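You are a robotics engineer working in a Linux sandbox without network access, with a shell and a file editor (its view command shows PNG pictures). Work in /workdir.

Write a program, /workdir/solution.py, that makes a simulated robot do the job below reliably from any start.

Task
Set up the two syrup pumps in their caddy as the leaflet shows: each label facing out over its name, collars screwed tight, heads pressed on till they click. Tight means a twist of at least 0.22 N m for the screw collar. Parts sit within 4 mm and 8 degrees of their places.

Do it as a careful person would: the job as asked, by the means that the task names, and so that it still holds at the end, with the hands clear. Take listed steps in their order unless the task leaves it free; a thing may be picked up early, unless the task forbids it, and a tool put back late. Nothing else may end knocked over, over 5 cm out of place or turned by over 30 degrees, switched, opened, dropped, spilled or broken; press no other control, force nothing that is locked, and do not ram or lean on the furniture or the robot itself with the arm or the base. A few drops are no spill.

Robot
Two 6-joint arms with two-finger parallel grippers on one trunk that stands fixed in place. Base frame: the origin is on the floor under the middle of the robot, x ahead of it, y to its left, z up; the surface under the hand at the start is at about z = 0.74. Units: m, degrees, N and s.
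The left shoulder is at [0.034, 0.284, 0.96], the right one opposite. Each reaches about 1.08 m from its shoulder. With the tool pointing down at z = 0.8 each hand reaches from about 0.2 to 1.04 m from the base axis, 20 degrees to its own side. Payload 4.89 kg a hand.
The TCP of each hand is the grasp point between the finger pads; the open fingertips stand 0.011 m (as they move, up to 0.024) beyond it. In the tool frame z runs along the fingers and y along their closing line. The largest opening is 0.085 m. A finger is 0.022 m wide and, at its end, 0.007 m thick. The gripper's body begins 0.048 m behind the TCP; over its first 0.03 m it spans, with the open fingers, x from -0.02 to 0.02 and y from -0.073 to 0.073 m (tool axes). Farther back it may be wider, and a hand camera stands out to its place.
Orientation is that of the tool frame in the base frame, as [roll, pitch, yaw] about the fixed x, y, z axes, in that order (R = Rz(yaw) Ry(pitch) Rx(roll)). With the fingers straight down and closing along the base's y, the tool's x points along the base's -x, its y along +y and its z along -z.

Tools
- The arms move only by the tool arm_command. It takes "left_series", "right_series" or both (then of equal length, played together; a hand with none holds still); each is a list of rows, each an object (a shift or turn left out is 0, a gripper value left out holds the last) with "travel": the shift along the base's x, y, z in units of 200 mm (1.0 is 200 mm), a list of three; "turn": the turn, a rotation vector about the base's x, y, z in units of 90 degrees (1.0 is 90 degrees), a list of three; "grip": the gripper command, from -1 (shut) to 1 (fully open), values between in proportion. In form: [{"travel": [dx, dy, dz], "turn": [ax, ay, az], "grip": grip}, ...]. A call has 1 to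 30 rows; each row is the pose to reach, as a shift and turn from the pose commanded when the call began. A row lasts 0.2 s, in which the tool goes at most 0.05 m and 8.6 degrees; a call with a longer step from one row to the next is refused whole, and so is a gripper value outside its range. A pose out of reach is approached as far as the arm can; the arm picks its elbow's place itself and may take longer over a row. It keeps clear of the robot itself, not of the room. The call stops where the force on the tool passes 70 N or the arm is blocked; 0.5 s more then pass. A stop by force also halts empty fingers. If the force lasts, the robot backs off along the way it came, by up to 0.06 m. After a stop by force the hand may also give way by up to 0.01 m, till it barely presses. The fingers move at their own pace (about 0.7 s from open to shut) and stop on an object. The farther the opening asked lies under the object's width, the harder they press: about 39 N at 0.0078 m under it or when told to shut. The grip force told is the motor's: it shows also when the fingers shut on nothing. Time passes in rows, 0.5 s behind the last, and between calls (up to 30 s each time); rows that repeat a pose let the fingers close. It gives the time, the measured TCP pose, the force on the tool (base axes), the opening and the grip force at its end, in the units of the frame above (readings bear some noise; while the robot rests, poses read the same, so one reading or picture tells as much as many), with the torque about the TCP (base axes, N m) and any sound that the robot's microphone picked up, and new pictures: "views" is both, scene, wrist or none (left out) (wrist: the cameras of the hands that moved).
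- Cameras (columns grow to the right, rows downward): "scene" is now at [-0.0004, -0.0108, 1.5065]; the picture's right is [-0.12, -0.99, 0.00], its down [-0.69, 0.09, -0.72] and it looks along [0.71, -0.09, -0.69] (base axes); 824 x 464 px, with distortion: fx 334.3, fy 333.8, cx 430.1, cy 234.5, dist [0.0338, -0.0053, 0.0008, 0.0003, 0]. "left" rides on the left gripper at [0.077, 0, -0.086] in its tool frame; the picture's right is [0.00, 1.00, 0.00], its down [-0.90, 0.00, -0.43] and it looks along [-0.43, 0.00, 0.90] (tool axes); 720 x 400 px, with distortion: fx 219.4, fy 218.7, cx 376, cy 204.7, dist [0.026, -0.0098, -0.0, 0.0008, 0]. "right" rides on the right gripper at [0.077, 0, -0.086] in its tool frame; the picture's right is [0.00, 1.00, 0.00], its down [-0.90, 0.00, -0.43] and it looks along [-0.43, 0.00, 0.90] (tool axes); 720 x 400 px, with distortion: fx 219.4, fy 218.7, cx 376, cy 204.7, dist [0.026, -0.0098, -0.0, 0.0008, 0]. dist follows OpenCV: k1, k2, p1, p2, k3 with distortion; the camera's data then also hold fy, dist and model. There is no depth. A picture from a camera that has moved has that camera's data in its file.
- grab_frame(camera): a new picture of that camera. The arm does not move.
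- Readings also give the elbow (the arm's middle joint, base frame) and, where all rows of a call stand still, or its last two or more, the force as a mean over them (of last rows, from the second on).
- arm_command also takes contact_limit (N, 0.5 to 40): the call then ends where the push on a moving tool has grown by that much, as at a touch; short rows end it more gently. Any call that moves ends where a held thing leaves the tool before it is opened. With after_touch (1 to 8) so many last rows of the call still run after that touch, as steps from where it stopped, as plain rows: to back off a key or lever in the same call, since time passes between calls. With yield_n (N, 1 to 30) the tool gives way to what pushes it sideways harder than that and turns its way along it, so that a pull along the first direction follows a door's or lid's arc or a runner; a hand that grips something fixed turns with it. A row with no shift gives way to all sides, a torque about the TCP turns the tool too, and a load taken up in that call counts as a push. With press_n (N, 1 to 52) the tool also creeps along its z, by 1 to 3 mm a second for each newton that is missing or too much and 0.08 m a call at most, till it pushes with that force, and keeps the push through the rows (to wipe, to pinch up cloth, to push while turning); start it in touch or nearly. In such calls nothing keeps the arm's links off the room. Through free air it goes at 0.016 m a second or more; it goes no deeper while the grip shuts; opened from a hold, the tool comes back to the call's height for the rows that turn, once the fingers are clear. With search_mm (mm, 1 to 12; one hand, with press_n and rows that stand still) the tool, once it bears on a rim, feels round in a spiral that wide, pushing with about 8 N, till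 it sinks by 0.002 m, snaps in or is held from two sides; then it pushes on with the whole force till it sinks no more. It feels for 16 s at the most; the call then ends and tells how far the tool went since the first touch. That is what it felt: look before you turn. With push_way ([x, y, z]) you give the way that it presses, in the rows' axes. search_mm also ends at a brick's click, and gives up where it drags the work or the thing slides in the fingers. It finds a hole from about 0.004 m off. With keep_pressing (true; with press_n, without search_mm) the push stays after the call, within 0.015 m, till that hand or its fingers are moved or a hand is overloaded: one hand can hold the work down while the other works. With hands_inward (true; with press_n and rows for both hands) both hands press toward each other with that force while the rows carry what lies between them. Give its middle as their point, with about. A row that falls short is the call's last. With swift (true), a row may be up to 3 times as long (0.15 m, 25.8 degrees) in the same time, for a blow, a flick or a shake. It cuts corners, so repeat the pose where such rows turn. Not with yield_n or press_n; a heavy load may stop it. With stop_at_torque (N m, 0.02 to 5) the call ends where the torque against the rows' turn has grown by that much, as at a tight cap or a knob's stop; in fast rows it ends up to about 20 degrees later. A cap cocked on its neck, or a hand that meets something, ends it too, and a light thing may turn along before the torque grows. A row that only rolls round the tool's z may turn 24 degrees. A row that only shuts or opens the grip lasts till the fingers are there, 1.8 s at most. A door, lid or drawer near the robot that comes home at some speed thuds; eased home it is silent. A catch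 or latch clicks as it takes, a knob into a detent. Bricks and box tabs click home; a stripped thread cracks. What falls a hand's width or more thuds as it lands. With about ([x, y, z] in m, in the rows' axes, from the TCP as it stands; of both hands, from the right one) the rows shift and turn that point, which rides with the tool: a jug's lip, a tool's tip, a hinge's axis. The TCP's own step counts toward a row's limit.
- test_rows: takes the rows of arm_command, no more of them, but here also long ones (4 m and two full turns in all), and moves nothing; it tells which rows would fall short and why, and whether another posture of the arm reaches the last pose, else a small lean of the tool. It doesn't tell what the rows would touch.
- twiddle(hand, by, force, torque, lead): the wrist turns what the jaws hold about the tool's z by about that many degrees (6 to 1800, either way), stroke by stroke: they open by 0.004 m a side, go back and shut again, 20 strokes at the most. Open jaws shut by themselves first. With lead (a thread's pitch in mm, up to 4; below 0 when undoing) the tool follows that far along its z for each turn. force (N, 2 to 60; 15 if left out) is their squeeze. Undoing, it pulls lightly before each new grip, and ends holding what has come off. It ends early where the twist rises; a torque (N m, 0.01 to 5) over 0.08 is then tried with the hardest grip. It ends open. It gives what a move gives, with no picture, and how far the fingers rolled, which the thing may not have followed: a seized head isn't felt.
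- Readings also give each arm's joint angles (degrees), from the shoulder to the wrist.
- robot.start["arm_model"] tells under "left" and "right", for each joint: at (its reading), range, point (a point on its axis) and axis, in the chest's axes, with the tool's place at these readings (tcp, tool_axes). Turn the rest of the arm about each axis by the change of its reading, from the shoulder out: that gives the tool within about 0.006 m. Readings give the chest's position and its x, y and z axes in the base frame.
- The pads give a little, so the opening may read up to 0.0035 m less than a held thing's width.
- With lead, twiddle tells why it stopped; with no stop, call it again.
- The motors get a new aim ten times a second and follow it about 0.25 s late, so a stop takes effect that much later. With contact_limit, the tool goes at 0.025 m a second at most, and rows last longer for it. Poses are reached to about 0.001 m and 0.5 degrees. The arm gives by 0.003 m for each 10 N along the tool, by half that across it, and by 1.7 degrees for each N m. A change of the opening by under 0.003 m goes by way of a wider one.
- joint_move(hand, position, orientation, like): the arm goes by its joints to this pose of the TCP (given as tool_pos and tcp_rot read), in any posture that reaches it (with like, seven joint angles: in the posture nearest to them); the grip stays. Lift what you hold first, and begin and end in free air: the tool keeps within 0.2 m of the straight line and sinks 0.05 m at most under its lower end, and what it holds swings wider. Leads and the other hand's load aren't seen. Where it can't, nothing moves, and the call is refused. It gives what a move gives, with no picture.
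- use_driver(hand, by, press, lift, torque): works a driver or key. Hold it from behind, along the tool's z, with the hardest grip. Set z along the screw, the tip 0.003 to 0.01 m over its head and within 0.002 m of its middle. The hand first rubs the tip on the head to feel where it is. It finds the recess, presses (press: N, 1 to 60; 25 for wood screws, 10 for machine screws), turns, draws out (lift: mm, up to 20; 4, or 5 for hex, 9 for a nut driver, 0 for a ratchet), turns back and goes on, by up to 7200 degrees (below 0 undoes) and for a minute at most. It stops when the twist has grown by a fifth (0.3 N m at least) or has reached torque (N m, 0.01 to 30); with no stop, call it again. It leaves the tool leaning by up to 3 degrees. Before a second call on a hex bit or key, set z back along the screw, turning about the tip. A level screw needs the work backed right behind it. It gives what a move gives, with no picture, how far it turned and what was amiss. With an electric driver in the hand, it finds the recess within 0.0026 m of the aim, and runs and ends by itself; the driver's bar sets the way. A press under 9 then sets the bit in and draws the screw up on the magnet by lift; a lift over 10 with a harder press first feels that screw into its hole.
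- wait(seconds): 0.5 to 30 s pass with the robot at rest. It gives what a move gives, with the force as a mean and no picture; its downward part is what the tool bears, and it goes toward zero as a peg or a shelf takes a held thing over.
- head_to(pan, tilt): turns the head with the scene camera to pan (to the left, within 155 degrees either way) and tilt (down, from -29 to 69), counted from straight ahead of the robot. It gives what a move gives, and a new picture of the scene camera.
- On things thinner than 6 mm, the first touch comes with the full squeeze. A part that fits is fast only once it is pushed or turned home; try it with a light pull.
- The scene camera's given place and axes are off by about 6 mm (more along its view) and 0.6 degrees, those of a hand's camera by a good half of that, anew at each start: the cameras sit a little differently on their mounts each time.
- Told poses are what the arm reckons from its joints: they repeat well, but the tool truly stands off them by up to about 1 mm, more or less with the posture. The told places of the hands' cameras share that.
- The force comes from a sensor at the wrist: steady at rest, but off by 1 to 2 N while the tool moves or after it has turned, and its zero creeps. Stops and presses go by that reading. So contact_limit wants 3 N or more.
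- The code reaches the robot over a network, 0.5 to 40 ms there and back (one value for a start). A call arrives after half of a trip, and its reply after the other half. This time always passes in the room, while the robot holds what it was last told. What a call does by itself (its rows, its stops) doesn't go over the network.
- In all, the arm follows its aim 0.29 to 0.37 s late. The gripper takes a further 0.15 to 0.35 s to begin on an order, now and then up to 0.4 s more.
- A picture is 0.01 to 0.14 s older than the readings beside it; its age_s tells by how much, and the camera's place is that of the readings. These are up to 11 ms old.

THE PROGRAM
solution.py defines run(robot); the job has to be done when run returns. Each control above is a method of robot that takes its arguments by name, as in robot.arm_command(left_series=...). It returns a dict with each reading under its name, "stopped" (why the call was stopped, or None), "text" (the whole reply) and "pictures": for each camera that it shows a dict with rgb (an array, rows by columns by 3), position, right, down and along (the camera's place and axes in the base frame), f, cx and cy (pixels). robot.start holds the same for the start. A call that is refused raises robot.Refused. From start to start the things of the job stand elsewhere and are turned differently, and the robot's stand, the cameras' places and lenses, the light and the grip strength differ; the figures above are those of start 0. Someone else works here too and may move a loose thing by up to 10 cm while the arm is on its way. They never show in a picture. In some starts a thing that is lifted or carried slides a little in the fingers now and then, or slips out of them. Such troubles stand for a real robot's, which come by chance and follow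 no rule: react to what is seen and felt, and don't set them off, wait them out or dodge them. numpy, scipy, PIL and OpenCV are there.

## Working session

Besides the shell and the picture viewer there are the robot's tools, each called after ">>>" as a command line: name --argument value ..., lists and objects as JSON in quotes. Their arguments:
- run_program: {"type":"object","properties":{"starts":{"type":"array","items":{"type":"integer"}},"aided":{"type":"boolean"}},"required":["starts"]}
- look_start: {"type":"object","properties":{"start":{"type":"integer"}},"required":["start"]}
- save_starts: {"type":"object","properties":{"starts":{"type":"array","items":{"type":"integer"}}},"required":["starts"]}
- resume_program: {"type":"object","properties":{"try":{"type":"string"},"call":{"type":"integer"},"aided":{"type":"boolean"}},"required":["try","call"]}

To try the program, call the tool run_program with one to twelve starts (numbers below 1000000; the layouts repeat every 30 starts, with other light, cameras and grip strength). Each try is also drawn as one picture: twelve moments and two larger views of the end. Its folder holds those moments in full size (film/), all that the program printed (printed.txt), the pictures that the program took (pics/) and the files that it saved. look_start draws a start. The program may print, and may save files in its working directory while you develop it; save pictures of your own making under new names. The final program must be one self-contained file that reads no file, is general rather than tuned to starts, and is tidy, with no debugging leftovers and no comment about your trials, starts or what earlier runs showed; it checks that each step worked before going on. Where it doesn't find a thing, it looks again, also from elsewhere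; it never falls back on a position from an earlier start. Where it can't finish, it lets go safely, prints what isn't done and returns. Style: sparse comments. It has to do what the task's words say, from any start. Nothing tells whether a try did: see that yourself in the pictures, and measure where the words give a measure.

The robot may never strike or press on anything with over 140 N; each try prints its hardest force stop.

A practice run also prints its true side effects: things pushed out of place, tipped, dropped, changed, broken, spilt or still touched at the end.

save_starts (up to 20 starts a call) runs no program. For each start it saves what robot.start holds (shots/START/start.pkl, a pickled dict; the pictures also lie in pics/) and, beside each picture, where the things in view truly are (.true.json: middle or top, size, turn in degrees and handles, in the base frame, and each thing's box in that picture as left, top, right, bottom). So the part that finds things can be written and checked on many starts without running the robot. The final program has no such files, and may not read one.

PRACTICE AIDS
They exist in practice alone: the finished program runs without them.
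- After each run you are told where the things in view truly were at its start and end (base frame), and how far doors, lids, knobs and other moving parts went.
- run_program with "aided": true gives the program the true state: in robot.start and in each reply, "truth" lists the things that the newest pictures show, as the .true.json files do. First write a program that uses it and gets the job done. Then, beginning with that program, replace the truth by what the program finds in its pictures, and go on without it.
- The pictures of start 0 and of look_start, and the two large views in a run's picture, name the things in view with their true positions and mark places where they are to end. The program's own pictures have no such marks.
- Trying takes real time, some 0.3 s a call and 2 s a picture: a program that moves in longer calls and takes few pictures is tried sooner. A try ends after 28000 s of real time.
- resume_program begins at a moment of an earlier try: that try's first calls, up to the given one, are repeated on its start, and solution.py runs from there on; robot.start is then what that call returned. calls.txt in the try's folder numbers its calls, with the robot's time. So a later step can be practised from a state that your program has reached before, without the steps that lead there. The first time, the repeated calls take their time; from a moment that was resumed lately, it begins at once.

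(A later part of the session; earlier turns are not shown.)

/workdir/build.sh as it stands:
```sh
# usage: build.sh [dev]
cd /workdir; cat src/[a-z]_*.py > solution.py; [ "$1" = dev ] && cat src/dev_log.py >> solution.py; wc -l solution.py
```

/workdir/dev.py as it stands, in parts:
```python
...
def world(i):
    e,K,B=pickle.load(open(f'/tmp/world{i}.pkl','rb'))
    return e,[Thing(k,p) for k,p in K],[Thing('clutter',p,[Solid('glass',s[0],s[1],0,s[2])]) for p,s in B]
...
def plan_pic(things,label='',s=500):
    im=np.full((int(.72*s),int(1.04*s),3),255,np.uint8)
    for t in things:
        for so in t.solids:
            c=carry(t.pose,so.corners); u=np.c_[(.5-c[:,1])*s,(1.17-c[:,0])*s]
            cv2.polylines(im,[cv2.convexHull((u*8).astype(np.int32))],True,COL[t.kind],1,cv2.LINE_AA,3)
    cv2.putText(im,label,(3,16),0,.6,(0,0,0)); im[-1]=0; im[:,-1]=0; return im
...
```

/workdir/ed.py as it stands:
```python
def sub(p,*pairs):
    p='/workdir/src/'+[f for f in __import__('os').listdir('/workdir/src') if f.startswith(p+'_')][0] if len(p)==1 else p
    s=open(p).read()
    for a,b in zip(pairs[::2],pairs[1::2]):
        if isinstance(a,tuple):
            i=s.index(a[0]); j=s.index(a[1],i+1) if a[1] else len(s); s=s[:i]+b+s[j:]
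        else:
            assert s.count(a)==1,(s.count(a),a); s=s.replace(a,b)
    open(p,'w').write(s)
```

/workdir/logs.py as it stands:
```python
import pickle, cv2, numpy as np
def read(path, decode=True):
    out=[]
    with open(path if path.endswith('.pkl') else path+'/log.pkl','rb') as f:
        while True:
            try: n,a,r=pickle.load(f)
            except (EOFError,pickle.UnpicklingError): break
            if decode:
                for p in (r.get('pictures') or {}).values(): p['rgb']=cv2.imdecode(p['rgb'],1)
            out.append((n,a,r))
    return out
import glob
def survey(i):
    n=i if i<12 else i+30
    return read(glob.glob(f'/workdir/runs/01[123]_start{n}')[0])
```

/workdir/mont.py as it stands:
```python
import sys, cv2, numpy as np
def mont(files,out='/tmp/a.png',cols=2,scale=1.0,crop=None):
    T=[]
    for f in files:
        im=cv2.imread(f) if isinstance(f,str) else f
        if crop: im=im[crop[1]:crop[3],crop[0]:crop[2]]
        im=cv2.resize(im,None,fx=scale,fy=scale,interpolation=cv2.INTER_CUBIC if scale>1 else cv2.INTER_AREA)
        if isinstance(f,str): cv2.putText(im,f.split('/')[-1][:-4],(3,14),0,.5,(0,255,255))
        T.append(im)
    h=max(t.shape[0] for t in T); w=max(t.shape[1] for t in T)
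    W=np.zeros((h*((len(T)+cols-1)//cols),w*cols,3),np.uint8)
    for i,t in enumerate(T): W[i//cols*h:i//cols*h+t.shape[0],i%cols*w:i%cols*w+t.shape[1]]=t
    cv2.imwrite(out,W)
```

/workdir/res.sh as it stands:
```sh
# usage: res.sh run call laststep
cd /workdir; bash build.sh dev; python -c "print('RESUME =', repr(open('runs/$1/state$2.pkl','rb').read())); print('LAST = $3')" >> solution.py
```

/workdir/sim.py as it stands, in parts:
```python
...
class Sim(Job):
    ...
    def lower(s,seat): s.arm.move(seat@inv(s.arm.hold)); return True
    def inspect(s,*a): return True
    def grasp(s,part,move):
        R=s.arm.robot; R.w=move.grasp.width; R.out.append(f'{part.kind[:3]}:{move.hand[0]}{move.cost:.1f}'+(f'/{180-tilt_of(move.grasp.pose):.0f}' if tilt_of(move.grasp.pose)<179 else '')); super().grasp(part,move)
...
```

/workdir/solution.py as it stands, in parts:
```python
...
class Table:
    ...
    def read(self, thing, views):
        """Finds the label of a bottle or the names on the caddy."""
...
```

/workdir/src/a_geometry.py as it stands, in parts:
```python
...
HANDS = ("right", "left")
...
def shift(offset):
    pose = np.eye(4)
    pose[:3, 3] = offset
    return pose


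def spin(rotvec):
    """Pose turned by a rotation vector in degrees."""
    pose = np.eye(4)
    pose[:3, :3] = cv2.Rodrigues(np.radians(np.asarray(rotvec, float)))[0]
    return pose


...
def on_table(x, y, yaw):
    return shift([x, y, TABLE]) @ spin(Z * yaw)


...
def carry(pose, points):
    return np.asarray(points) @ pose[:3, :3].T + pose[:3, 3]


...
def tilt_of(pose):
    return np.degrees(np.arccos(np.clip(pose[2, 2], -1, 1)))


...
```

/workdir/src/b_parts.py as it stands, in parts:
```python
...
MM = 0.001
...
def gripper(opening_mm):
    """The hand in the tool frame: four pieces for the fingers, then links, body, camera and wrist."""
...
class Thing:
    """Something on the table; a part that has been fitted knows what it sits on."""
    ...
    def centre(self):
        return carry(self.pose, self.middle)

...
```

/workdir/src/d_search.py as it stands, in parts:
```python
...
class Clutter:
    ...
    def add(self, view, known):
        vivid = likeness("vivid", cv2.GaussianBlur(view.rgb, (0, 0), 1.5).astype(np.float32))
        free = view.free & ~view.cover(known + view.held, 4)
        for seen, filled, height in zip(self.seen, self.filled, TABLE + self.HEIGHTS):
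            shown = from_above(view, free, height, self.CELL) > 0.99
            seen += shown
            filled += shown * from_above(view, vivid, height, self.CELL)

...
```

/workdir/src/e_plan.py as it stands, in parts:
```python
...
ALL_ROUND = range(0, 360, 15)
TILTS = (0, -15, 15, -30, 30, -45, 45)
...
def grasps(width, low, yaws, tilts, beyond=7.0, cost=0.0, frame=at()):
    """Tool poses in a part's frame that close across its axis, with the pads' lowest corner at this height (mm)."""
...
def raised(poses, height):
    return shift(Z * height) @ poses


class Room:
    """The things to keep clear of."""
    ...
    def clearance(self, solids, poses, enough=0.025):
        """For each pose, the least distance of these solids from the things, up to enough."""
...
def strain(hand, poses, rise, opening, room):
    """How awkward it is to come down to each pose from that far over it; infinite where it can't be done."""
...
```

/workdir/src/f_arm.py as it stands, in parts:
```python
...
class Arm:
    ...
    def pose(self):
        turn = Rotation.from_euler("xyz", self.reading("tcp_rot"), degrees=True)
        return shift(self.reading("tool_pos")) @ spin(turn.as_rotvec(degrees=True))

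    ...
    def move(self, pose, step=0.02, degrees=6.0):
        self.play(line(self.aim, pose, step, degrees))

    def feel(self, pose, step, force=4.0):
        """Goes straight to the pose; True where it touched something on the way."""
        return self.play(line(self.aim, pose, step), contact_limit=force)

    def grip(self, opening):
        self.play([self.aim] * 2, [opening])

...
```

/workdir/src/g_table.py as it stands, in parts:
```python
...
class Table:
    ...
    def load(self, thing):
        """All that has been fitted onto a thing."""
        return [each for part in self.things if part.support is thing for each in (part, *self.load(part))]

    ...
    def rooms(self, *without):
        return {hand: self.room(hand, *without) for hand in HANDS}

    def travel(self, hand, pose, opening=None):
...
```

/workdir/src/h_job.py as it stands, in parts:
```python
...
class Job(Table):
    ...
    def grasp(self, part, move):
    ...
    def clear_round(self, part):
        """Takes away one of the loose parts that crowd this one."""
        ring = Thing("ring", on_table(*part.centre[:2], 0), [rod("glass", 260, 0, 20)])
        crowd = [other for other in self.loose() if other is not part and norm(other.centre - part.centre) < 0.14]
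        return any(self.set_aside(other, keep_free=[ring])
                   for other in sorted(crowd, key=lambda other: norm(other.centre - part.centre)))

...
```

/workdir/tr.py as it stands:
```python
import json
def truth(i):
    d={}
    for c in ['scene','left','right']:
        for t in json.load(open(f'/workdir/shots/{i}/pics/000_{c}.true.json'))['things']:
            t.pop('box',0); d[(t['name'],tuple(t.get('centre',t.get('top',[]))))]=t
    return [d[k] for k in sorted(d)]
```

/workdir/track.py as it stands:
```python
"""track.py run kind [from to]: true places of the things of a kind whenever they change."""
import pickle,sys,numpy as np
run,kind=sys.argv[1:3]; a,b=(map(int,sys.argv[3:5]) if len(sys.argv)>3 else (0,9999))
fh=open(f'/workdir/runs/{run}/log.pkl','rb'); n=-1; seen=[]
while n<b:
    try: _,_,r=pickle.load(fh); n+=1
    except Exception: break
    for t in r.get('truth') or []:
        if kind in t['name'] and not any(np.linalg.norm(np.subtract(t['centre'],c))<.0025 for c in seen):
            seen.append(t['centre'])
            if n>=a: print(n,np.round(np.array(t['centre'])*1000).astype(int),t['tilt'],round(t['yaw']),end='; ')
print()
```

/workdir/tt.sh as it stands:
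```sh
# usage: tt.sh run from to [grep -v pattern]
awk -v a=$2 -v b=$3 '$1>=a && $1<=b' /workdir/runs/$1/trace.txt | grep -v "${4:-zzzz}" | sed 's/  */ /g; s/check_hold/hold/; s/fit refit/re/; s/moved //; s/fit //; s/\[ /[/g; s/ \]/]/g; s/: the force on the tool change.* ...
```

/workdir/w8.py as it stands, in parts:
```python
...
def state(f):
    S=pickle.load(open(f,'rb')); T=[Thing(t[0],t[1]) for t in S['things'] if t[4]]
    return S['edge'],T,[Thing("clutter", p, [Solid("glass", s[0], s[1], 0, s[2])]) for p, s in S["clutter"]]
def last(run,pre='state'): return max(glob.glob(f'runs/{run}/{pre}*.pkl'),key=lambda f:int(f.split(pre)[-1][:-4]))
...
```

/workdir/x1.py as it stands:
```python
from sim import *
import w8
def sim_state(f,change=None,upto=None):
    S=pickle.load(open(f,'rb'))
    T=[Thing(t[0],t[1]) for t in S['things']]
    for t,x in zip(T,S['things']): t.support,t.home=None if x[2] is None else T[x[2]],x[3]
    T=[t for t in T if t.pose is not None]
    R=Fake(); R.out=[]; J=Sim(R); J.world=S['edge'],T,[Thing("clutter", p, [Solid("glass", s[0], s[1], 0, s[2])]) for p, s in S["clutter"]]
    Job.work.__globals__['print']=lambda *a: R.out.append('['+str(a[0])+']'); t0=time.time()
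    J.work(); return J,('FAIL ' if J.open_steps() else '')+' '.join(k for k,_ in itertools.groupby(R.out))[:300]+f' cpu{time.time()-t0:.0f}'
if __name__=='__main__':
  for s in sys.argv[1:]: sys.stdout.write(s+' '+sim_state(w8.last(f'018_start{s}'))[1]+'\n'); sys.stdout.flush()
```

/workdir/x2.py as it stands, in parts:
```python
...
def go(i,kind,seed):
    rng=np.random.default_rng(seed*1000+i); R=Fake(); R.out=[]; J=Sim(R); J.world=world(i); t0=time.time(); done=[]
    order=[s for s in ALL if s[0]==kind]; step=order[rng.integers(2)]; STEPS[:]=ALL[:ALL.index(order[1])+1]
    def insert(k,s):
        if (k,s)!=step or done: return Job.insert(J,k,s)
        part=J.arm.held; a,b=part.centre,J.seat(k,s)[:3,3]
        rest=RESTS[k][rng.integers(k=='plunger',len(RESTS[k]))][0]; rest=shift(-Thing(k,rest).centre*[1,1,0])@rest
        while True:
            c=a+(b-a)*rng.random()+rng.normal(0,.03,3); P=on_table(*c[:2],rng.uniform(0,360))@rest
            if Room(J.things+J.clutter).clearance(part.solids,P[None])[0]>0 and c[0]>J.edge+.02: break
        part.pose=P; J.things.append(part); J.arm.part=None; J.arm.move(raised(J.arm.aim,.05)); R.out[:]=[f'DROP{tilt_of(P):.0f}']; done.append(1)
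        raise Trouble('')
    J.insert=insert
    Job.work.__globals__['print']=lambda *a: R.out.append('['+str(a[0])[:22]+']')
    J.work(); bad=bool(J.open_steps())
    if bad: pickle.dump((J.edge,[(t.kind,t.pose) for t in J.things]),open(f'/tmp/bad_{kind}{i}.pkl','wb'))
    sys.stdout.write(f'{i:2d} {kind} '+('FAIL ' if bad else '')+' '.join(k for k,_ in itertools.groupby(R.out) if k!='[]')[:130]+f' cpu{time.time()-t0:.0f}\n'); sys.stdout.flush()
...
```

```bash
cd /workdir && bash tt.sh 022_start169 9 87 | grep -v "look_from\|look/look\|lower/feel\|insert/lower\|/travel\|/move\|grasp/feel\|survey" | cut -c1-150 | head -50; python track.py 022_start169 mango | cut -c1-900; export OMP_NUM_THREADS=1 OPENBLAS_NUM_THREADS=1; sed -i 's/order=\[s for s in ALL if s\[0\]==kind\]; step/order=([s for s in ALL if s[0]==kind]*2)[:2]; step/; s/rng.integers(k==.plunger.,len/rng.integers(k in ("plunger","lime","mango"),len/' x2.py; (timeout 550 python x2.py mango 1 $(seq 0 14) > /tmp/m1.txt &  timeout 550 python x2.py mango 1 $(seq 15 29) > /tmp/m2.txt; wait); cat /tmp/m1.txt /tmp/m2.txt
```

```text
9 search mango [(1.01, [906.0, -214.0, 768.0], 90), (0.55, [776.0, -547.0, 806.0], 0), (0.31, [775.0, -577.0, 811.0], 12)]
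9 truly [([906.0, -215.0, 769.0], 90, -116.0)] yaw 64 axis [0.9 -0.4 0.]
9 GRASP mango@[906. -214. 768.] right 3.0 tilt 90 t=241.6
11 re mango q 0.41 seen 65 [0.7 0.3 0.] [-0. 0. 0.1] err [0.5 1.6 -1.] yaw -180 tilt 90.0/90
13 re mango q 0.36 seen 93 [1. -0.6 0.] [-0. 0. 0.7] err [1.6 1. -1.] yaw -179 tilt 90.0/90
16 . take/grip r 263.1 [883.7 -205.7 777.9] F [0.2 -0.5 -0.1] T [0.02, -0.21, -0.03] g 62.3 38.9 
17 PUT_DOWN t=264.6
19 hold mango q 0.29 seen 52 [0. -0.3 -2.] [-0. -0. 0.1] err [1. -1.1 1.8] yaw 0 tilt 90.1/90
21 . put_down/feel r 272.8 [654.5 -272.6 782.3] F [-0.3 0. -3.1] T [-0.01, 0.01, 0.0] g 59.8 39.3 d) TOUCH
22 . let_go/grip r 274.4 [654.5 -272.6 782.3] F [-0.1 -0.5 -0.1] T [0.08, -0.02, 0.0] g 74.9 0.1 
23 . put_down r 275.9 [654.4 -276.2 826.5] F [-0.4 -0.1 -0.8] T [0.04, -0.05, -0.04] g 74.9 0.1 
24 look mango q 0.12 seen 91 [-0.2 3.2 0.] [0. -0. 1.3] err [0.8 -1.8 -1.] yaw -179 tilt 90.0/90
24 TROUBLE the mango is not where it was
24 ADVANCE mango caddy t=276.8
24 FIND mango@[680. -270. 768.] t=276.8
33 search mango [(1.04, [678.0, -264.0, 768.0], 90), (0.86, [615.0, -554.0, 833.0], 2), (0.58, [800.0, 231.0, 829.0], 2)]
33 truly [([679.0, -265.0, 769.0], 90, -90.0)] yaw 90 axis [1. -0. 0.]
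33 GRASP mango@[678. -264. 768.] right 0.3 tilt 45 t=298.1
35 re mango q 0.50 seen 66 [-0.1 -0.1 0.] [-0. -0. 0.2] err [-0.7 1.1 -1.] yaw 180 tilt 90.0/90
37 re mango q 0.43 seen 86 [0.2 -0.2 0.] [0. -0. -0.2] err [-0.4 0.8 -1.] yaw 180 tilt 90.0/90
40 . take/grip r 326.5 [696.7 -264.3 775.7] F [-0.4 -0.3 0.7] T [0.06, -0.11, 0.0] g 56.5 40.2 
41 PUT_DOWN t=328.0
44 hold mango q 0.55 seen 26 [-0. -0. -3.9] [0. -0. 0.] err [-0.4 0.2 -4.2] yaw 92 tilt 0.1/0
46 . put_down/feel r 340.1 [582.7 210.6 824.5] F [0. 0.7 -2.3] T [0.01, 0.04, -0.04] g 56.5 39.9 d) TOUCH
47 . let_go/grip r 341.6 [582.7 210.6 824.5] F [0.2 -0.2 -0.4] T [0.02, -0.03, 0.02] g 68.8 0.0 
48 . put_down r 343.1 [571.6 209.7 864.9] F [0.4 0.2 -0.5] T [-0.03, -0.01, -0.02] g 68.8 0.1 
49 re mango q 0.50 seen 38 [-1.6 -0. 0.] [0. 0. -1.3] err [-2.6 -0. 0.] yaw 91 tilt 0.0/0
55 ADVANCE mango caddy t=361.6
55 GRASP mango@[588. 210. 806.] right 0.1 tilt 0 t=361.6
57 re mango q 0.70 seen 36 [2.2 -0.6 0.] [0. 0. 0.2] err [-0.4 -0.6 0.] yaw 1 tilt 0.0/0
59 re mango q 0.56 seen 41 [-0.4 0.2 0.] [0. 0. -0.4] err [-0.8 -0.4 0.] yaw 1 tilt 0.0/0
62 . take/grip r 375.3 [590.3 209.6 876.] F [-0.5 0.2 0.1] T [-0.02, -0.07, -0.01] g 30.2 39.5 
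63 ADVANCE mango caddy t=376.8
63 INSERT mango caddy t=376.8
66 look collar q 0.04 seen 22 [0.4 0.6 0.] [0. 0. -0.] err [-14.3 -27.4 0.5] yaw 70 tilt 0.0/0
66 TROUBLE the collar is not where it was
66 ADVANCE mango caddy t=385.2
66 FIND collar@[913. -190. 756.] t=385.2
75 search collar [(1.05, [928.0, -162.0, 756.0], 0)]
75 truly [([928.0, -162.0, 756.0], 0, -71.0), ([677.0, -171.0, 756.0], 0, -107.0)] yaw 0 axis [0. 0. 1.]
75 INSERT mango caddy t=406.8
78 hold mango q 0.54 seen 38 [-0. 0.9 0.7] [0. -0. 0.1] err [0.4 1.9 0.8] yaw -0 tilt 0.1/0
78 re caddy q 0.57 seen 416 [0.3 -0.6 0.] [0. 0. -0.5] err [0.2 -1.2 0.5] yaw -1 tilt 0.0/0
82 . settle/grip r 429.9 [810.7 -93.8 884.1] F [0. -0.3 0.1] T [0.03, -0.01, 0.0] g 42.1 0.0 
84 . settle/look r 432.1 [810.4 -93.9 919.2] F [-0.3 -0.4 -0.7] T [0.06, -0.06, -0.01] g 42.1 0.1 
84 re mango q 0.58 seen 43 [-0.4 0.1 0.] [0. 0. 0.3] err [-0.4 0.9 0.] yaw 1 tilt 0.0/0
87 END t=438.9 cpu=37
0 [ 901 -226  772] 90 64; 1 [ 906 -215  769] 90 -116; 17 [ 907 -214  813] 90 -119; 18 [ 679 -269  804] 90 90; 20 [ 680 -269  785] 90 89; 21 [ 679 -270  769] 90 90; 22 [ 679 -265  769] 90 -90; 41 [ 678 -264  813] 90 -95; 42 [590 210 913] 1 -2; 43 [589 210 846] 0 -2; 45 [590 210 828] 0 -2; 46 [591 210 806] 0 -2; 63 [591 210 851] 0 -2; 64 [766 -34 871] 0 -148; 65 [810 -93 871] 0 176; 67 [ 827 -215  909] 29 156; 69 [ 875 -147  923] 0 -180; 71 [1005 -230  910] 14 159; 73 [ 794 -262  927] 8 -80; 74 [ 939 -218  928] 15 41; 76 [ 724 -227  926] 4 -124; 79 [811 -95 860] 0 175; 80 [811 -94 817] 0 175; 81 [811 -94 814] 0 175; 
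 0 mango DROP90 man:r1.2/45 DOWN0 man:r0.3/15 cpu13
 1 mango DROP90 man:r0.3/45 DOWN0 man:l0.0 cpu59
 2 mango DROP90 man:r0.9/60 DOWN0 man:r0.3/15 cpu12
 3 mango DROP90 man:l0.8/45 DOWN0 man:l0.0 cpu7
 4 mango DROP90 man:r1.1/60 DOWN0 man:l0.0 cpu8
 5 mango DROP90 man:r2.8/60 DOWN0 man:r0.2 cpu15
 6 mango DROP90 man:r2.1/90 DOWN90 man:r0.3/45 DOWN0 man:r0.1 cpu9
 7 mango DROP90 man:l0.4/45 DOWN0 man:r0.1 cpu18
 8 mango DROP90 man:r1.8/90 DOWN90 man:r0.6/45 DOWN0 man:l0.3/15 cpu10
 9 mango DROP90 man:r0.6/45 DOWN0 man:r0.3/15 cpu12
10 mango DROP90 man:l0.6/45 DOWN0 man:r0.3/15 cpu24
11 mango DROP90 man:r0.4/45 DOWN0 man:r0.1 cpu9
12 mango DROP90 man:r0.3/45 DOWN0 man:r0.0 cpu5
13 mango DROP90 man:r0.8/30 DOWN0 man:l0.1 cpu7
14 mango DROP90 man:r2.4/75 DOWN0 man:r0.3/15 cpu9
15 mango DROP90 man:r2.2/90 DOWN90 man:r0.6/45 DOWN0 man:l0.3/15 cpu18
16 mango DROP90 man:r0.7/60 DOWN0 man:r0.1 cpu14
17 mango DROP90 man:r2.9/60 DOWN0 man:r0.0 cpu12
18 mango DROP90 man:r0.9/45 DOWN0 man:r0.0 cpu15
19 mango DROP90 man:r0.5/45 DOWN0 man:r0.0 cpu21
20 mango DROP90 man:r0.7/60 DOWN0 man:r0.1 cpu12
21 mango DROP90 man:r0.4/45 DOWN0 man:l0.1 cpu13
22 mango DROP90 man:r1.8/90 DOWN90 man:r0.6/45 DOWN0 man:r0.3/15 cpu13
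23 mango DROP90 man:l2.2/90 DOWN90 man:r0.3/45 DOWN0 man:r0.1 cpu20
24 mango DROP90 man:r0.8/45 DOWN0 man:r0.0 cpu14
25 mango DROP90 man:r0.9/60 DOWN0 man:r0.1 cpu16
26 mango DROP90 man:r1.1/60 DOWN0 man:r0.3 cpu10
27 mango DROP90 man:r1.2/75 DOWN0 man:r0.0 cpu7
28 mango DROP90 man:r1.8/90 DOWN90 man:r0.3/45 DOWN0 man:r0.1 cpu12
29 mango DROP90 man:l1.2/45 DOWN0 man:r0.3/15 cpu6
```

```bash
cd /workdir && export OMP_NUM_THREADS=1 OPENBLAS_NUM_THREADS=1 && cat > /tmp/e.py <<'EOF'
import sys; sys.path.insert(0,'/workdir')
from ed import sub
sub('e','grasps(59.3,','grasps(59.6,',
'def caddy_place(',
'''def pushes(part, rooms, table_edge):
    """Ways to push a part into the open with shut fingers: the cost, the hand and its first and last pose."""
    skin = carry(part.pose, np.concatenate([solid.skin for solid in part.solids])) - part.centre
    tools = np.array([grasp.pose for grasp in grasps(0, 2.5, ALL_ROUND, TILTS, 0)])
    for (hand, room), heading in itertools.product(rooms.items(), ALL_ROUND):
        way, aside = spin(Z * heading)[:3, :2].T
        clear = room.clearance(part.solids, np.array([shift(way * d) @ part.pose for d in np.linspace(0, 0.06, 7)]))
        if clear.min() < min(clear[0], 0) - MM or (way[0] < 0 and part.centre[0] + 0.15 * way[0] < table_edge + 0.04):
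            continue
        behind = way * ((skin[np.abs(skin @ aside) < 0.014] @ way).min() - 0.02)
        starts = on_table(*(part.centre + behind)[:2], 0) @ tools
        starts = starts[Room([part]).clearance(gripper(0), starts) > 0.003]
        costs = np.max([strain(hand, shift(way * d) @ starts, 0.05, 0, room) for d in (0, 0.027, 0.053, 0.08)], 0)
        for k in np.argsort(costs)[:min(2, np.isfinite(costs).sum())]:
            yield costs[k] - 80 * clear[-1], hand, starts[k], shift(way * 0.08) @ starts[k]


def caddy_place(''')
sub('h',
'''            if not any(self.clear_round(part) for part in parts):
''','''            if not (any(map(self.clear_round, parts)) or any(map(self.nudge, parts))):
''',
'''    def lower(self, seat):''',
'''    def nudge(self, part):
        """Pushes a part that no hand can take to where there is more room."""
        for _, hand, start, end in sorted(pushes(part, self.rooms(part), self.edge), key=lambda push: push[0]):
            with contextlib.suppress(NoWay):
                self.travel(hand, raised(start, 0.05), 0)
                self.lost.append(part)
                self.arm.grip(0)
                if not self.arm.feel(start, 0.004):
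                    self.arm.feel(end, 0.003, 8)
                self.arm.move(raised(self.arm.aim, 0.05))
                part.pose = shift(0.75 * (self.arm.aim - start)[:3, 3] * [1, 1, 0]) @ part.pose
                return True
        return False

    def lower(self, seat):''')
EOF
python /tmp/e.py; cat w8.py | head -20; python - <<'EOF'
from x1 import *
print(w8.last('020_start132')); print(sim_state(w8.last('020_start132'))[1])
EOF
grep "TROUBLE" runs/020_start132/trace.txt | head; (timeout 500 python x2.py plunger 1 $(seq 0 14) > /tmp/m1.txt &  timeout 500 python x2.py plunger 1 $(seq 15 29) > /tmp/m2.txt; wait); cat /tmp/m1.txt /tmp/m2.txt | grep -c . ; grep -h "FAIL\|\[" /tmp/m1.txt /tmp/m2.txt
```

```text
from dev import *
def state(f):
    S=pickle.load(open(f,'rb')); T=[Thing(t[0],t[1]) for t in S['things'] if t[4]]
    return S['edge'],T,[Thing("clutter", p, [Solid("glass", s[0], s[1], 0, s[2])]) for p, s in S["clutter"]]
def last(run,pre='state'): return max(glob.glob(f'runs/{run}/{pre}*.pkl'),key=lambda f:int(f.split(pre)[-1][:-4]))
if __name__=='__main__':
    ims=[]
    for s in (61,69,25):
        e,T,B=state(last(f'017_start{s}')); m=next(t for t in T if t.kind=='mango'); ims.append(plan_pic(T+B,str(s),400))
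        rooms={h:Room([t for t in T if t is not m]+B) for h in HANDS}
        P=picks_of(m,GRASPS['mango']+SPARE_GRASPS['mango'],rooms)
        print(s,m.centre,m.pose[:3,2],len(P),[(p.hand,round(p.cost,1),p.grasp.width) for p in P[:3]],[distance_from(h,m.centre) for h in HANDS])
    mont(ims,cols=3)
runs/020_start132/state298.pkl
165 TROUBLE the plunger slipped out of the fingers
190 TROUBLE no hand can bring the plunger to its place
199 TROUBLE no hand can bring the plunger to its place
208 TROUBLE no hand can bring the plunger to its place
217 TROUBLE no hand can bring the plunger to its place
226 TROUBLE no hand can bring the plunger to its place
235 TROUBLE no hand can bring the plunger to its place
244 TROUBLE no hand can bring the plunger to its place
253 TROUBLE no hand can bring the plunger to its place
262 TROUBLE no hand can bring the plunger to its place
30
24 plunger FAIL DROP90 [no hand can bring the ] cpu27Traceback (most recent call last):
  File "<stdin>", line 2, in <module>
  File "/workdir/x1.py", line 10, in sim_state
    J.work(); return J,('FAIL ' if J.open_steps() else '')+' '.join(k for k,_ in itertools.groupby(R.out))[:300]+f' cpu{time.time()-t0:.0f}'
    ~~~~~~^^
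  File "/workdir/src/h_job.py", line 428, in work
    self.advance(*steps[0])
    ~~~~~~~~~~~~^^^^^^^^^^^
  File "/workdir/src/h_job.py", line 410, in advance
    self.fetch(kind, support)
    ~~~~~~~~~~^^^^^^^^^^^^^^^
  File "/workdir/src/h_job.py", line 234, in fetch
    if not (any(map(self.clear_round, parts)) or any(map(self.nudge, parts))):
                                                 ~~~^^^^^^^^^^^^^^^^^^^^^^^^
  File "/workdir/src/h_job.py", line 248, in nudge
    self.travel(hand, raised(start, 0.05), 0)
    ~~~~~~~~~~~^^^^^^^^^^^^^^^^^^^^^^^^^^^^^^
  File "/workdir/src/g_table.py", line 55, in travel
    arm.play(path, [opening])
    ~~~~~~~~^^^^^^^^^^^^^^^^^
  File "/workdir/src/f_arm.py", line 57, in play
    self.reply = self.robot.arm_command(**{f"{self.hand}_series": [self.row(*step) for step in some]}, **options)
                 ~~~~~~~~~~~~~~~~~~~~~~^^^^^^^^^^^^^^^^^^^^^^^^^^^^^^^^^^^^^^^^^^^^^^^^^^^^^^^^^^^^^^^^^^^^^^^^^^
  File "/workdir/sim.py", line 20, in arm_command
    if 'grip' in r: s.g[h]=(r['grip']+1)*.0425 if r['grip']>-1 else s.w
                                                                    ^^^
AttributeError: 'Fake' object has no attribute 'w'
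```

```bash
cd /workdir && export OMP_NUM_THREADS=1 OPENBLAS_NUM_THREADS=1 && python - <<'EOF'
from ed import sub
sub('/workdir/sim.py',"    def inspect(s,*a): return True\n","    def nudge(s,p):\n        s.arm.robot.w=0; r=super().nudge(p); s.arm.robot.out.append('NUDGE'+str(r)); return r\n")
EOF
cat > y7.py <<'EOF'
from x1 import *
print(sim_state(w8.last('020_start132'))[1])
e,T,B=w8.state(w8.last('020_start132')); ims=[plan_pic(T+B,'132',700)]
e,K=pickle.load(open('/tmp/bad_plunger24.pkl','rb')); ims.append(plan_pic([Thing(*k) for k in K]+world(24)[2],'24',700))
cv2.imwrite('/tmp/a.png',np.hstack(ims))
EOF
rm -f /tmp/a.png; python y7.py
```

```text
NUDGETrue plu:l4.0/80 DOWN90 plu:r1.9/45 col:r0.6 col:r0.2 hea:l0.1 hea:r0.1 cpu20
```

View /tmp/a.png

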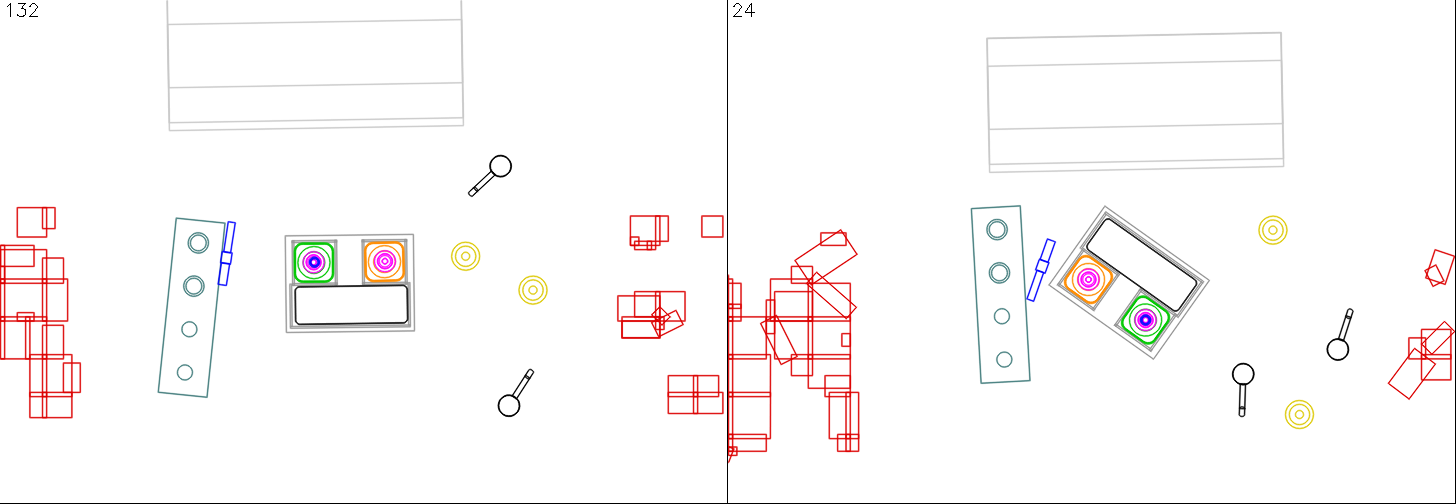

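```bash
cd /workdir && export OMP_NUM_THREADS=1 OPENBLAS_NUM_THREADS=1 && python - <<'EOF'
from ed import sub
sub('e',('def pushes(','def caddy_place('),
'''def pushes(part, rooms, table_edge):
    """Ways to push a part into the open with shut fingers: the cost, the hand and its first and last pose."""
    skin = carry(part.pose, np.concatenate([solid.skin for solid in part.solids])) - part.centre
    tools = np.array([grasp.pose for low in (2.5, 6.5) for grasp in grasps(0, low, ALL_ROUND, TILTS, 0)])
    for (hand, room), heading, length in itertools.product(rooms.items(), ALL_ROUND, (0.035, 0.06)):
        way, aside = spin(Z * heading)[:3, :2].T
        clear = room.clearance(part.solids, np.array([shift(way * d) @ part.pose for d in np.linspace(0, length, 7)]))
        if clear.min() < min(clear[0], 0) - 0.003 or part.centre[0] + 0.15 * way[0] < table_edge + 0.05:
            continue
        behind = way * ((skin[np.abs(skin @ aside) < 0.014] @ way).min() - 0.02)
        starts = on_table(*(part.centre + behind)[:2], 0) @ tools
        starts = starts[Room([part]).clearance(gripper(0), starts) > 0.003]
        costs = np.zeros(len(starts))
        for step in np.outer(np.linspace(0, length + 0.02, 4), way):
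            if len(starts):
                costs = np.maximum(costs, strain(hand, shift(step) @ starts, 0.05, 0, room))
                starts, costs = starts[costs < np.inf], costs[costs < np.inf]
        for k in np.argsort(costs)[:2]:
            yield costs[k] - 80 * (clear[-1] + length), hand, starts[k], shift(step) @ starts[k]


''')
sub('h','''                part.pose = shift(0.75 * (self.arm.aim - start)[:3, 3] * [1, 1, 0]) @ part.pose
''','''                part.pose = shift(0.7 * (self.arm.aim - start)[:3, 3] * [1, 1, 0]) @ part.pose
''')
EOF
python x2.py plunger 1 24; bash res.sh 020_start132 298 7
```

```text
24 plunger FAIL DROP90 NUDGETrue cpu87
2069 solution.py
```

>>> resume_program --try "runs/020_start132" --call 298 --aided true

```text
start 132: the program ran to its end; ended at 1061 s after 83 calls; force stops 0; side effects: none; picture: runs/023_start132/film.png
truly, at the start (base frame, m): syrup caddy middle [0.765, 0.001, 0.762], turned -89.0 degrees; drip catcher middle [0.581, 0.035, 0.748], turned 89.0 degrees; lime syrup bottle middle [0.857, -0.302, 0.806], turned 172.0 degrees; pump barrel middle [0.863, 0.142, 0.75], turned 107.0 degrees; pump plunger middle [0.7, 0.23, 0.792], turned -96.0 degrees; mango syrup bottle middle [0.671, -0.156, 0.806], turned 171.0 degrees; pump barrel middle [0.918, 0.021, 0.75], turned -34.0 degrees; pump plunger middle [0.639, 0.237, 0.792], turned -96.0 degrees; screw collar middle [0.805, -0.164, 0.756], turned 166.0 degrees; pump head middle [0.918, -0.198, 0.752], turned -137.0 degrees; screw collar middle [0.756, -0.261, 0.756], turned -75.0 degrees; pump head middle [0.61, -0.239, 0.752], turned 57.0 degrees; blue brewing cup middle [0.72, -0.425, 0.77], turned -90.0 degrees; drying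 stand middle [0.731, 0.227, 0.803], turned -96.0 degrees; coffee press middle [0.605, -0.425, 0.757], turned -90.0 degrees; coffee glass middle [0.84, -0.425, 0.783], turned -90.0 degrees
truly, at the end (base frame, m): syrup caddy middle [0.765, 0.001, 0.762], turned -89.0 degrees; drip catcher middle [0.736, 0.001, 0.756], turned 91.0 degrees; lime syrup bottle middle [0.797, 0.052, 0.814], turned -90.0 degrees; pump barrel middle [0.797, -0.049, 0.829], turned 103.0 degrees; pump plunger middle [0.797, -0.049, 0.886], turned -31.0 degrees; mango syrup bottle middle [0.797, -0.049, 0.814], turned -89.0 degrees; pump barrel middle [0.796, 0.053, 0.829], turned 46.0 degrees; pump plunger middle [0.796, 0.052, 0.886], turned -99.0 degrees; screw collar middle [0.805, -0.164, 0.756], turned 166.0 degrees; pump head middle [0.918, -0.198, 0.752], turned -137.0 degrees; screw collar middle [0.756, -0.261, 0.756], turned -75.0 degrees; pump head middle [0.61, -0.239, 0.752], turned 57.0 degrees; red filter lid middle [0.61, -0.52, 0.753], turned -90.0 degrees; gold filter saucer middle [0.625, -0.629, 0.751], turned -82.0 degrees; brown carton right bottom flap middle [0.61, 0.67, 0.744], turned to -0.0 degrees (shut 90.0, open 0.0); brown carton back bottom flap middle [0.606, 0.7, 0.751], turned to 0.0 degrees (shut 90.0, open 0.0)
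truly, parts that move: brown carton right bottom flap turns from 90 (shut) to 0 (open) degrees: -0 at the start, -0 to -0 on the way, -0 at the end; brown carton back bottom flap turns from 90 (shut) to 0 (open) degrees: 0 at the start, 0 to 0 on the way, 0 at the end
the plunger does not show where it should be
```

```bash
cd /workdir && export OMP_NUM_THREADS=1 OPENBLAS_NUM_THREADS=1 && python track.py 023_start132 plunger | cut -c1-500; grep -h "TROUBLE\|GRASP\|nudge" runs/023_start132/trace.txt | cut -c1-140; cat > y8.py <<'EOF'
from dev import *
e,K=pickle.load(open('/tmp/bad_plunger24.pkl','rb')); T=[Thing(*k) for k in K]; B=world(24)[2]
p=next(t for t in T if t.kind=='plunger' and tilt_of(t.pose)>45); rooms={h:Room([t for t in T if t is not p]+B) for h in HANDS}
for _ in range(3):
    P=sorted(pushes(p,rooms,e),key=lambda x:x[0]); print(p.centre*1000,[(round(float(c),1),h[0],((b-a)[:2,3]*1000).round().tolist()) for c,h,a,b in P[::2][:8]])
    p.pose=shift(.7*(P[0][3]-P[0][2])[:3,3])@p.pose
EOF
python y8.py
```

```text
0 [811 175 747] 90 82; 0 [796  52 886] 0 -99; 14 [814 176 748] 88 83; 28 [808 151 747] 90 -106; 59 [807 150 802] 90 -106; 60 [623  93 787] 90 -45; 62 [623  94 767] 91 -47; 63 [623  94 747] 93 -49; 74 [622  94 803] 90 -45; 75 [797 -49 964] 0 -31; 77 [797 -49 954] 1 -31; 78 [797 -49 911] 1 -31; 79 [797 -49 886] 1 -31; 
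10   . nudge/travel l 853.6 [751.1 162.5 850.5] F [ 0.1 -2.9  6.6] T [-0.13, -0.08, -0.43] g 0.0 22.5  
11   . nudge/travel l 855.0 [734.1 167.3 823.8] F [ 0.3 -3.   5.8] T [-0.01, 0.09, -0.34] g 0.0 22.4  
12   . nudge/grip l 856.0 [734.2 167.2 823.8] F [ 0.2 -3.7  6.1] T [0.04, 0.08, -0.31] g 0.0 22.6  
13   . nudge/feel l 859.3 [734.3 166.9 773.2] F [-0.3 -1.   0.6] T [0.09, -0.03, 0.05] g 0.0 22.2  
14   . nudge/feel l 863.1 [776.1 167.  773.7] F [0.5 0.6 0.9] T [-0.17, 0.15, -0.04] g 0.0 22.8  ): the force on the tool changed
15   . nudge/move l 864.5 [776.  167.4 823.5] F [ 0.5  0.4 -0.1] T [-0.04, 0.09, -0.02] g 0.0 22.9  
25   . nudge/travel l 908.0 [877.7 188.7 822.9] F [-0.3  5.4 -6. ] T [-0.42, 0.36, 0.69] g 0.0 22.9  
26   . nudge/grip l 909.1 [877.7 188.6 823.1] F [-0.6  4.4 -5.9] T [-0.29, 0.28, 0.67] g 0.0 22.6  
27   . nudge/feel l 912.3 [878.1 188.5 773.2] F [0.3 0.3 0.3] T [-0.04, 0.05, 0.01] g 0.0 22.8  
28   . nudge/feel l 917.3 [815.3 171.1 773.7] F [-0.1 -0.1 -0.3] T [-0.02, 0.01, 0.0] g 0.0 22.3  
29   . nudge/feel l 919.0 [800.6 167.9 773.1] F [ 0.8  0.2 -0.4] T [-0.01, 0.06, 0.04] g 0.0 23.1  
30   . nudge/move l 920.2 [800.3 167.7 823.1] F [-0.1  0.  -0.5] T [0.05, -0.03, 0.0] g 0.0 23.0  
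40 GRASP plunger@[805. 150. 747.] left 4.2 tilt 80 t=942.7
42 TROUBLE the plunger does not show where it should be
51 GRASP plunger@[805. 150. 747.] left 4.8 tilt 80 t=975.7
66 GRASP plunger@[619.  90. 747.] left 2.2 tilt 60 t=1023.0
[784.56  53.79 747.  ] [(-0.4, 'r', [55.0, 0.0])]
[823.06  53.79 747.  ] [(-1.7, 'l', [-55.0, 0.0]), (-0.9, 'l', [-53.0, 14.0]), (-0.4, 'l', [-48.0, 28.0]), (-0.2, 'l', [-39.0, 39.0])]
[784.56  53.79 747.  ] [(-0.4, 'r', [55.0, 0.0])]
```

```bash
cd /workdir && sed -n 70,151p src/a_geometry.py; sed -n 160,240p src/d_search.py; bash build.sh; awk 'length>120{print FILENAME": "FNR": "length}' src/[a-z]_*.py; python - <<'EOF'
import ast,collections,re
s=open('/workdir/solution.py').read(); t=ast.parse(s)
names=set()
for n in ast.walk(t):
    if isinstance(n,(ast.FunctionDef,ast.ClassDef)): names.add(n.name)
    if isinstance(n,ast.Name) and isinstance(n.ctx,ast.Store): names.add(n.id)
    if isinstance(n,ast.Attribute) and isinstance(n.ctx,ast.Store): names.add(n.attr)
    if isinstance(n,ast.arg): names.add(n.arg)
c=collections.Counter(re.findall(r'\w+',s)); print([n for n in names if c[n]<2])
for f in ast.walk(t):
    if isinstance(f,ast.FunctionDef):
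        st={n.id for n in ast.walk(f) if isinstance(n,ast.Name) and isinstance(n.ctx,ast.Store)}|{a.arg for a in f.args.args}
        ld={n.id for n in ast.walk(f) if isinstance(n,ast.Name) and isinstance(n.ctx,ast.Load)}
        if st-ld-{'_','self'}: print(f.name,st-ld-{'_','self'})
EOF
```

```text
def turn_between(a, b):
    return np.degrees(cv2.Rodrigues(b[:3, :3] @ a[:3, :3].T)[0][:, 0])


def apart(a, b):
    return norm(a[:3, 3] - b[:3, 3])


def yaw_of(pose):
    return np.degrees(np.arctan2(pose[1, 0], pose[0, 0]))


def tilt_of(pose):
    return np.degrees(np.arccos(np.clip(pose[2, 2], -1, 1)))


def blend(a, b, share):
    pose = spin(turn_between(a, b) * share) @ a
    pose[:3, 3] = a[:3, 3] + (b[:3, 3] - a[:3, 3]) * share
    return pose


def line(a, b, step=0.04, degrees=8.0):
    count = int(max(1, np.ceil(apart(a, b) / step), np.ceil(norm(turn_between(a, b)) / degrees)))
    return [blend(a, b, (k + 1) / count) for k in range(count)]


DOWN = spin(Y * 180)


def pointing(yaw, tilt=0.0, roll=0.0):
    """Tool turned down; a positive tilt lowers its camera."""
    return spin(Z * yaw) @ spin(X * roll) @ spin(-Y * tilt) @ DOWN


# ---------------------------------------------------------------- the arms

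MOUNT = np.array([0.06, -0.42, 0.96])
UPPER_ARM, FOREARM, OFFSET, WRIST, TOOL = 0.425, 0.392, 0.134, 0.1, 0.242
JOINT_LOW = np.array([-70, -40, 12, -45, 15, -170])
JOINT_HIGH = np.array([70, 105, 150, 260, 150, 170])
FULL_OPENING = 0.085


def mirror(hand):
    return np.array([1.0, -SIDE[hand], 1.0])


def distance_from(hand, point):
    return norm((np.asarray(point) - MOUNT * mirror(hand))[..., :2])


def solve_arm(hand, poses):
    """Joint angles (NaN out of reach) and the corner points of the arm, from the wrist inward."""
    flip = mirror(hand)
    poses = np.asarray(poses).reshape(-1, 4, 4)
    tool_x, tool_z = poses[:, :3, 0] * flip, poses[:, :3, 2] * flip
    wrist = poses[:, :3, 3] * flip - TOOL * tool_z - MOUNT
    with np.errstate(invalid="ignore"):
        q1 = np.arctan2(wrist[:, 1], wrist[:, 0]) - np.arcsin(OFFSET / norm(wrist[:, :2]))
        out = np.stack([np.cos(q1), np.sin(q1), 0 * q1], 1)
        across = np.cross(Z, out)
        pitch = np.arctan2(-(tool_z * out).sum(1), -tool_z[:, 2])
        link = out * np.cos(pitch)[:, None] - Z * np.sin(pitch)[:, None]
        end = wrist - WRIST * link - OFFSET * across
        q3 = np.arccos(((end ** 2).sum(1) - UPPER_ARM ** 2 - FOREARM ** 2) / (2 * UPPER_ARM * FOREARM))
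        q2 = (np.arctan2((end * out).sum(1), end[:, 2])
              - np.arctan2(FOREARM * np.sin(q3), UPPER_ARM + FOREARM * np.cos(q3)))
        q5 = np.arccos((tool_z * across).sum(1))
        q6 = np.arctan2(-(np.cross(tool_z, link) * tool_x).sum(1), -(link * tool_x).sum(1))
        joints = np.degrees(np.stack([q1, q2, q3, q2 + q3 - pitch, q5, q6], 1))
        folded = joints[:, 4] > 110 + joints[:, 3]  # the hand would meet the forearm
        joints[folded | ~((joints >= JOINT_LOW) & (joints <= JOINT_HIGH)).all(1)] = np.nan
    elbow = UPPER_ARM * (out * np.sin(q2)[:, None] + Z * np.cos(q2)[:, None])
    corners = np.stack([wrist, wrist - WRIST * link, end, elbow], 1)
    return joints, (corners + MOUNT) * flip


def fingertip(opening):
    """How far the fingertips stand beyond the TCP."""
    return np.sqrt(0.0571 ** 2 - (opening / 2 - 0.005) ** 2) - 0.032
                       for across, up in patches])
    points = carry(thing.pose @ frame, points * MM)
    for view in views:
        sight = view.eye - points.mean((0, 1))
        facing = unit(sight) @ -(thing.pose @ frame)[:3, 1]
        if facing < 0.2:
            continue
        shown = view.sees(points, thing, others)
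        if shown.mean(1).min() > 0.4:
            pixels = sample(view.rgb, view.project(points))
            yield min(facing * (0.25 / norm(sight)) ** 2, 1.0), [rgb[keep] for rgb, keep in zip(pixels, shown)]


def label_votes(bottle, views, others):
    """For each side of a bottle, how clearly it shows a pale field over a vivid band (below 0: it does not)."""
    votes = []
    for turn in (0, 90, 180, 270):
        total = worth = 0.0
        for weight, patches in face_colours(bottle, spin(Z * turn) @ at(y=-28.2),
                                            [((-17, 17), (58, 84)), ((-17, 17), (44, 51))], views, others):
            field, band = (np.mean(1 - (rgb.min(1) + 4) / (rgb.max(1) + 4)) for rgb in patches)
            total, worth = total + weight * np.clip((band - field - 0.15) / 0.15, -1, 1), worth + weight
        votes.append(total / (worth + 0.2))
    return np.array(votes)


def plate_vote(caddy, views, others):
    """Above 0 where the green name plate is the left one."""
    total = 0.0
    for side in (-1, 1):
        for weight, (rgb,) in face_colours(caddy, at(50 * side, -2.2), [((-23, 23), (30, 41))], views, others):
            total += side * weight * (likeness("orange", rgb) - likeness("green", rgb)).mean()
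    return total


def table_edge(views, known):
    """Where the coloured floor ends and the table begins, along x."""
    rows = plan_view(views, "vivid", TABLE, known)[0, :, 200:-200].mean(1)
    return AREA[0, 0] + CELL * np.argmax(np.cumsum(rows[:130] - 0.25 - np.median(rows[130:])))


class Clutter:
    """The coloured things that are no part of the job, carved out of space picture by picture."""

    CELL, HEIGHTS = 0.006, np.arange(0.01, 0.125, 0.01)

    def __init__(self):
        self.x, self.y = np.meshgrid(*(low + self.CELL * np.arange(round((high - low) / self.CELL))
                                       for low, high in AREA.T), indexing="ij")
        self.seen, self.filled = np.zeros((2, len(self.HEIGHTS), *self.x.shape))

    def add(self, view, known):
        vivid = likeness("vivid", cv2.GaussianBlur(view.rgb, (0, 0), 1.5).astype(np.float32))
        free = view.free & ~view.cover(known + view.held, 4)
        for seen, filled, height in zip(self.seen, self.filled, TABLE + self.HEIGHTS):
            shown = from_above(view, free, height, self.CELL) > 0.99
            seen += shown
            filled += shown * from_above(view, vivid, height, self.CELL)

    def boxes(self, known, edge):
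        x, y = self.x, self.y
        room = np.min([thing.distance(np.dstack([x, y, 0 * x + TABLE + 0.01])) for thing in known], 0)
        open_table = (x > edge + 0.01) & (np.abs(y) < 0.53) & (room > 0.015)
        tops = np.zeros(x.shape)
        for seen, filled, height in zip(self.seen, self.filled, self.HEIGHTS):
            rooted = ndimage.maximum_filter(tops, 5) > height - 0.035
            tops[(seen - filled < np.minimum(0.25 * seen, 2.5)) & (seen > 2) & rooted & open_table] = height
        labels = ndimage.label(ndimage.binary_opening(tops > 0.015, np.ones((2, 2))))[0]
        blocks = labels * 10000 + x // 0.055 * 100 + y // 0.055
        boxes = []
        for block in np.unique(blocks[labels > 0]):
            for low, high in ((0, 0.065), (0.065, 1)):
                cells = (blocks == block) & (labels > 0) & (tops > low) & (tops < high)
                if cells.any():
                    middle, size, yaw = cv2.minAreaRect(np.float32(np.c_[x[cells], y[cells]] / MM))
                    boxes.append(Thing("clutter", on_table(*np.multiply(middle, MM), yaw),
                                       [Solid("glass", size[0] + 12, size[1] + 12, 0, tops[cells].max() / MM + 3)]))
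        return boxes
1932 solution.py
src/c_vision.py: 101: 122
src/d_search.py: 14: 126
src/d_search.py: 129: 121
src/d_search.py: 135: 124
src/d_search.py: 158: 121
src/e_plan.py: 11: 127
src/e_plan.py: 13: 129
src/e_plan.py: 137: 123
src/f_arm.py: 57: 125
src/g_table.py: 78: 122
src/g_table.py: 104: 123
src/g_table.py: 124: 126
src/g_table.py: 160: 124
[]
add {'filled', 'seen'}
```

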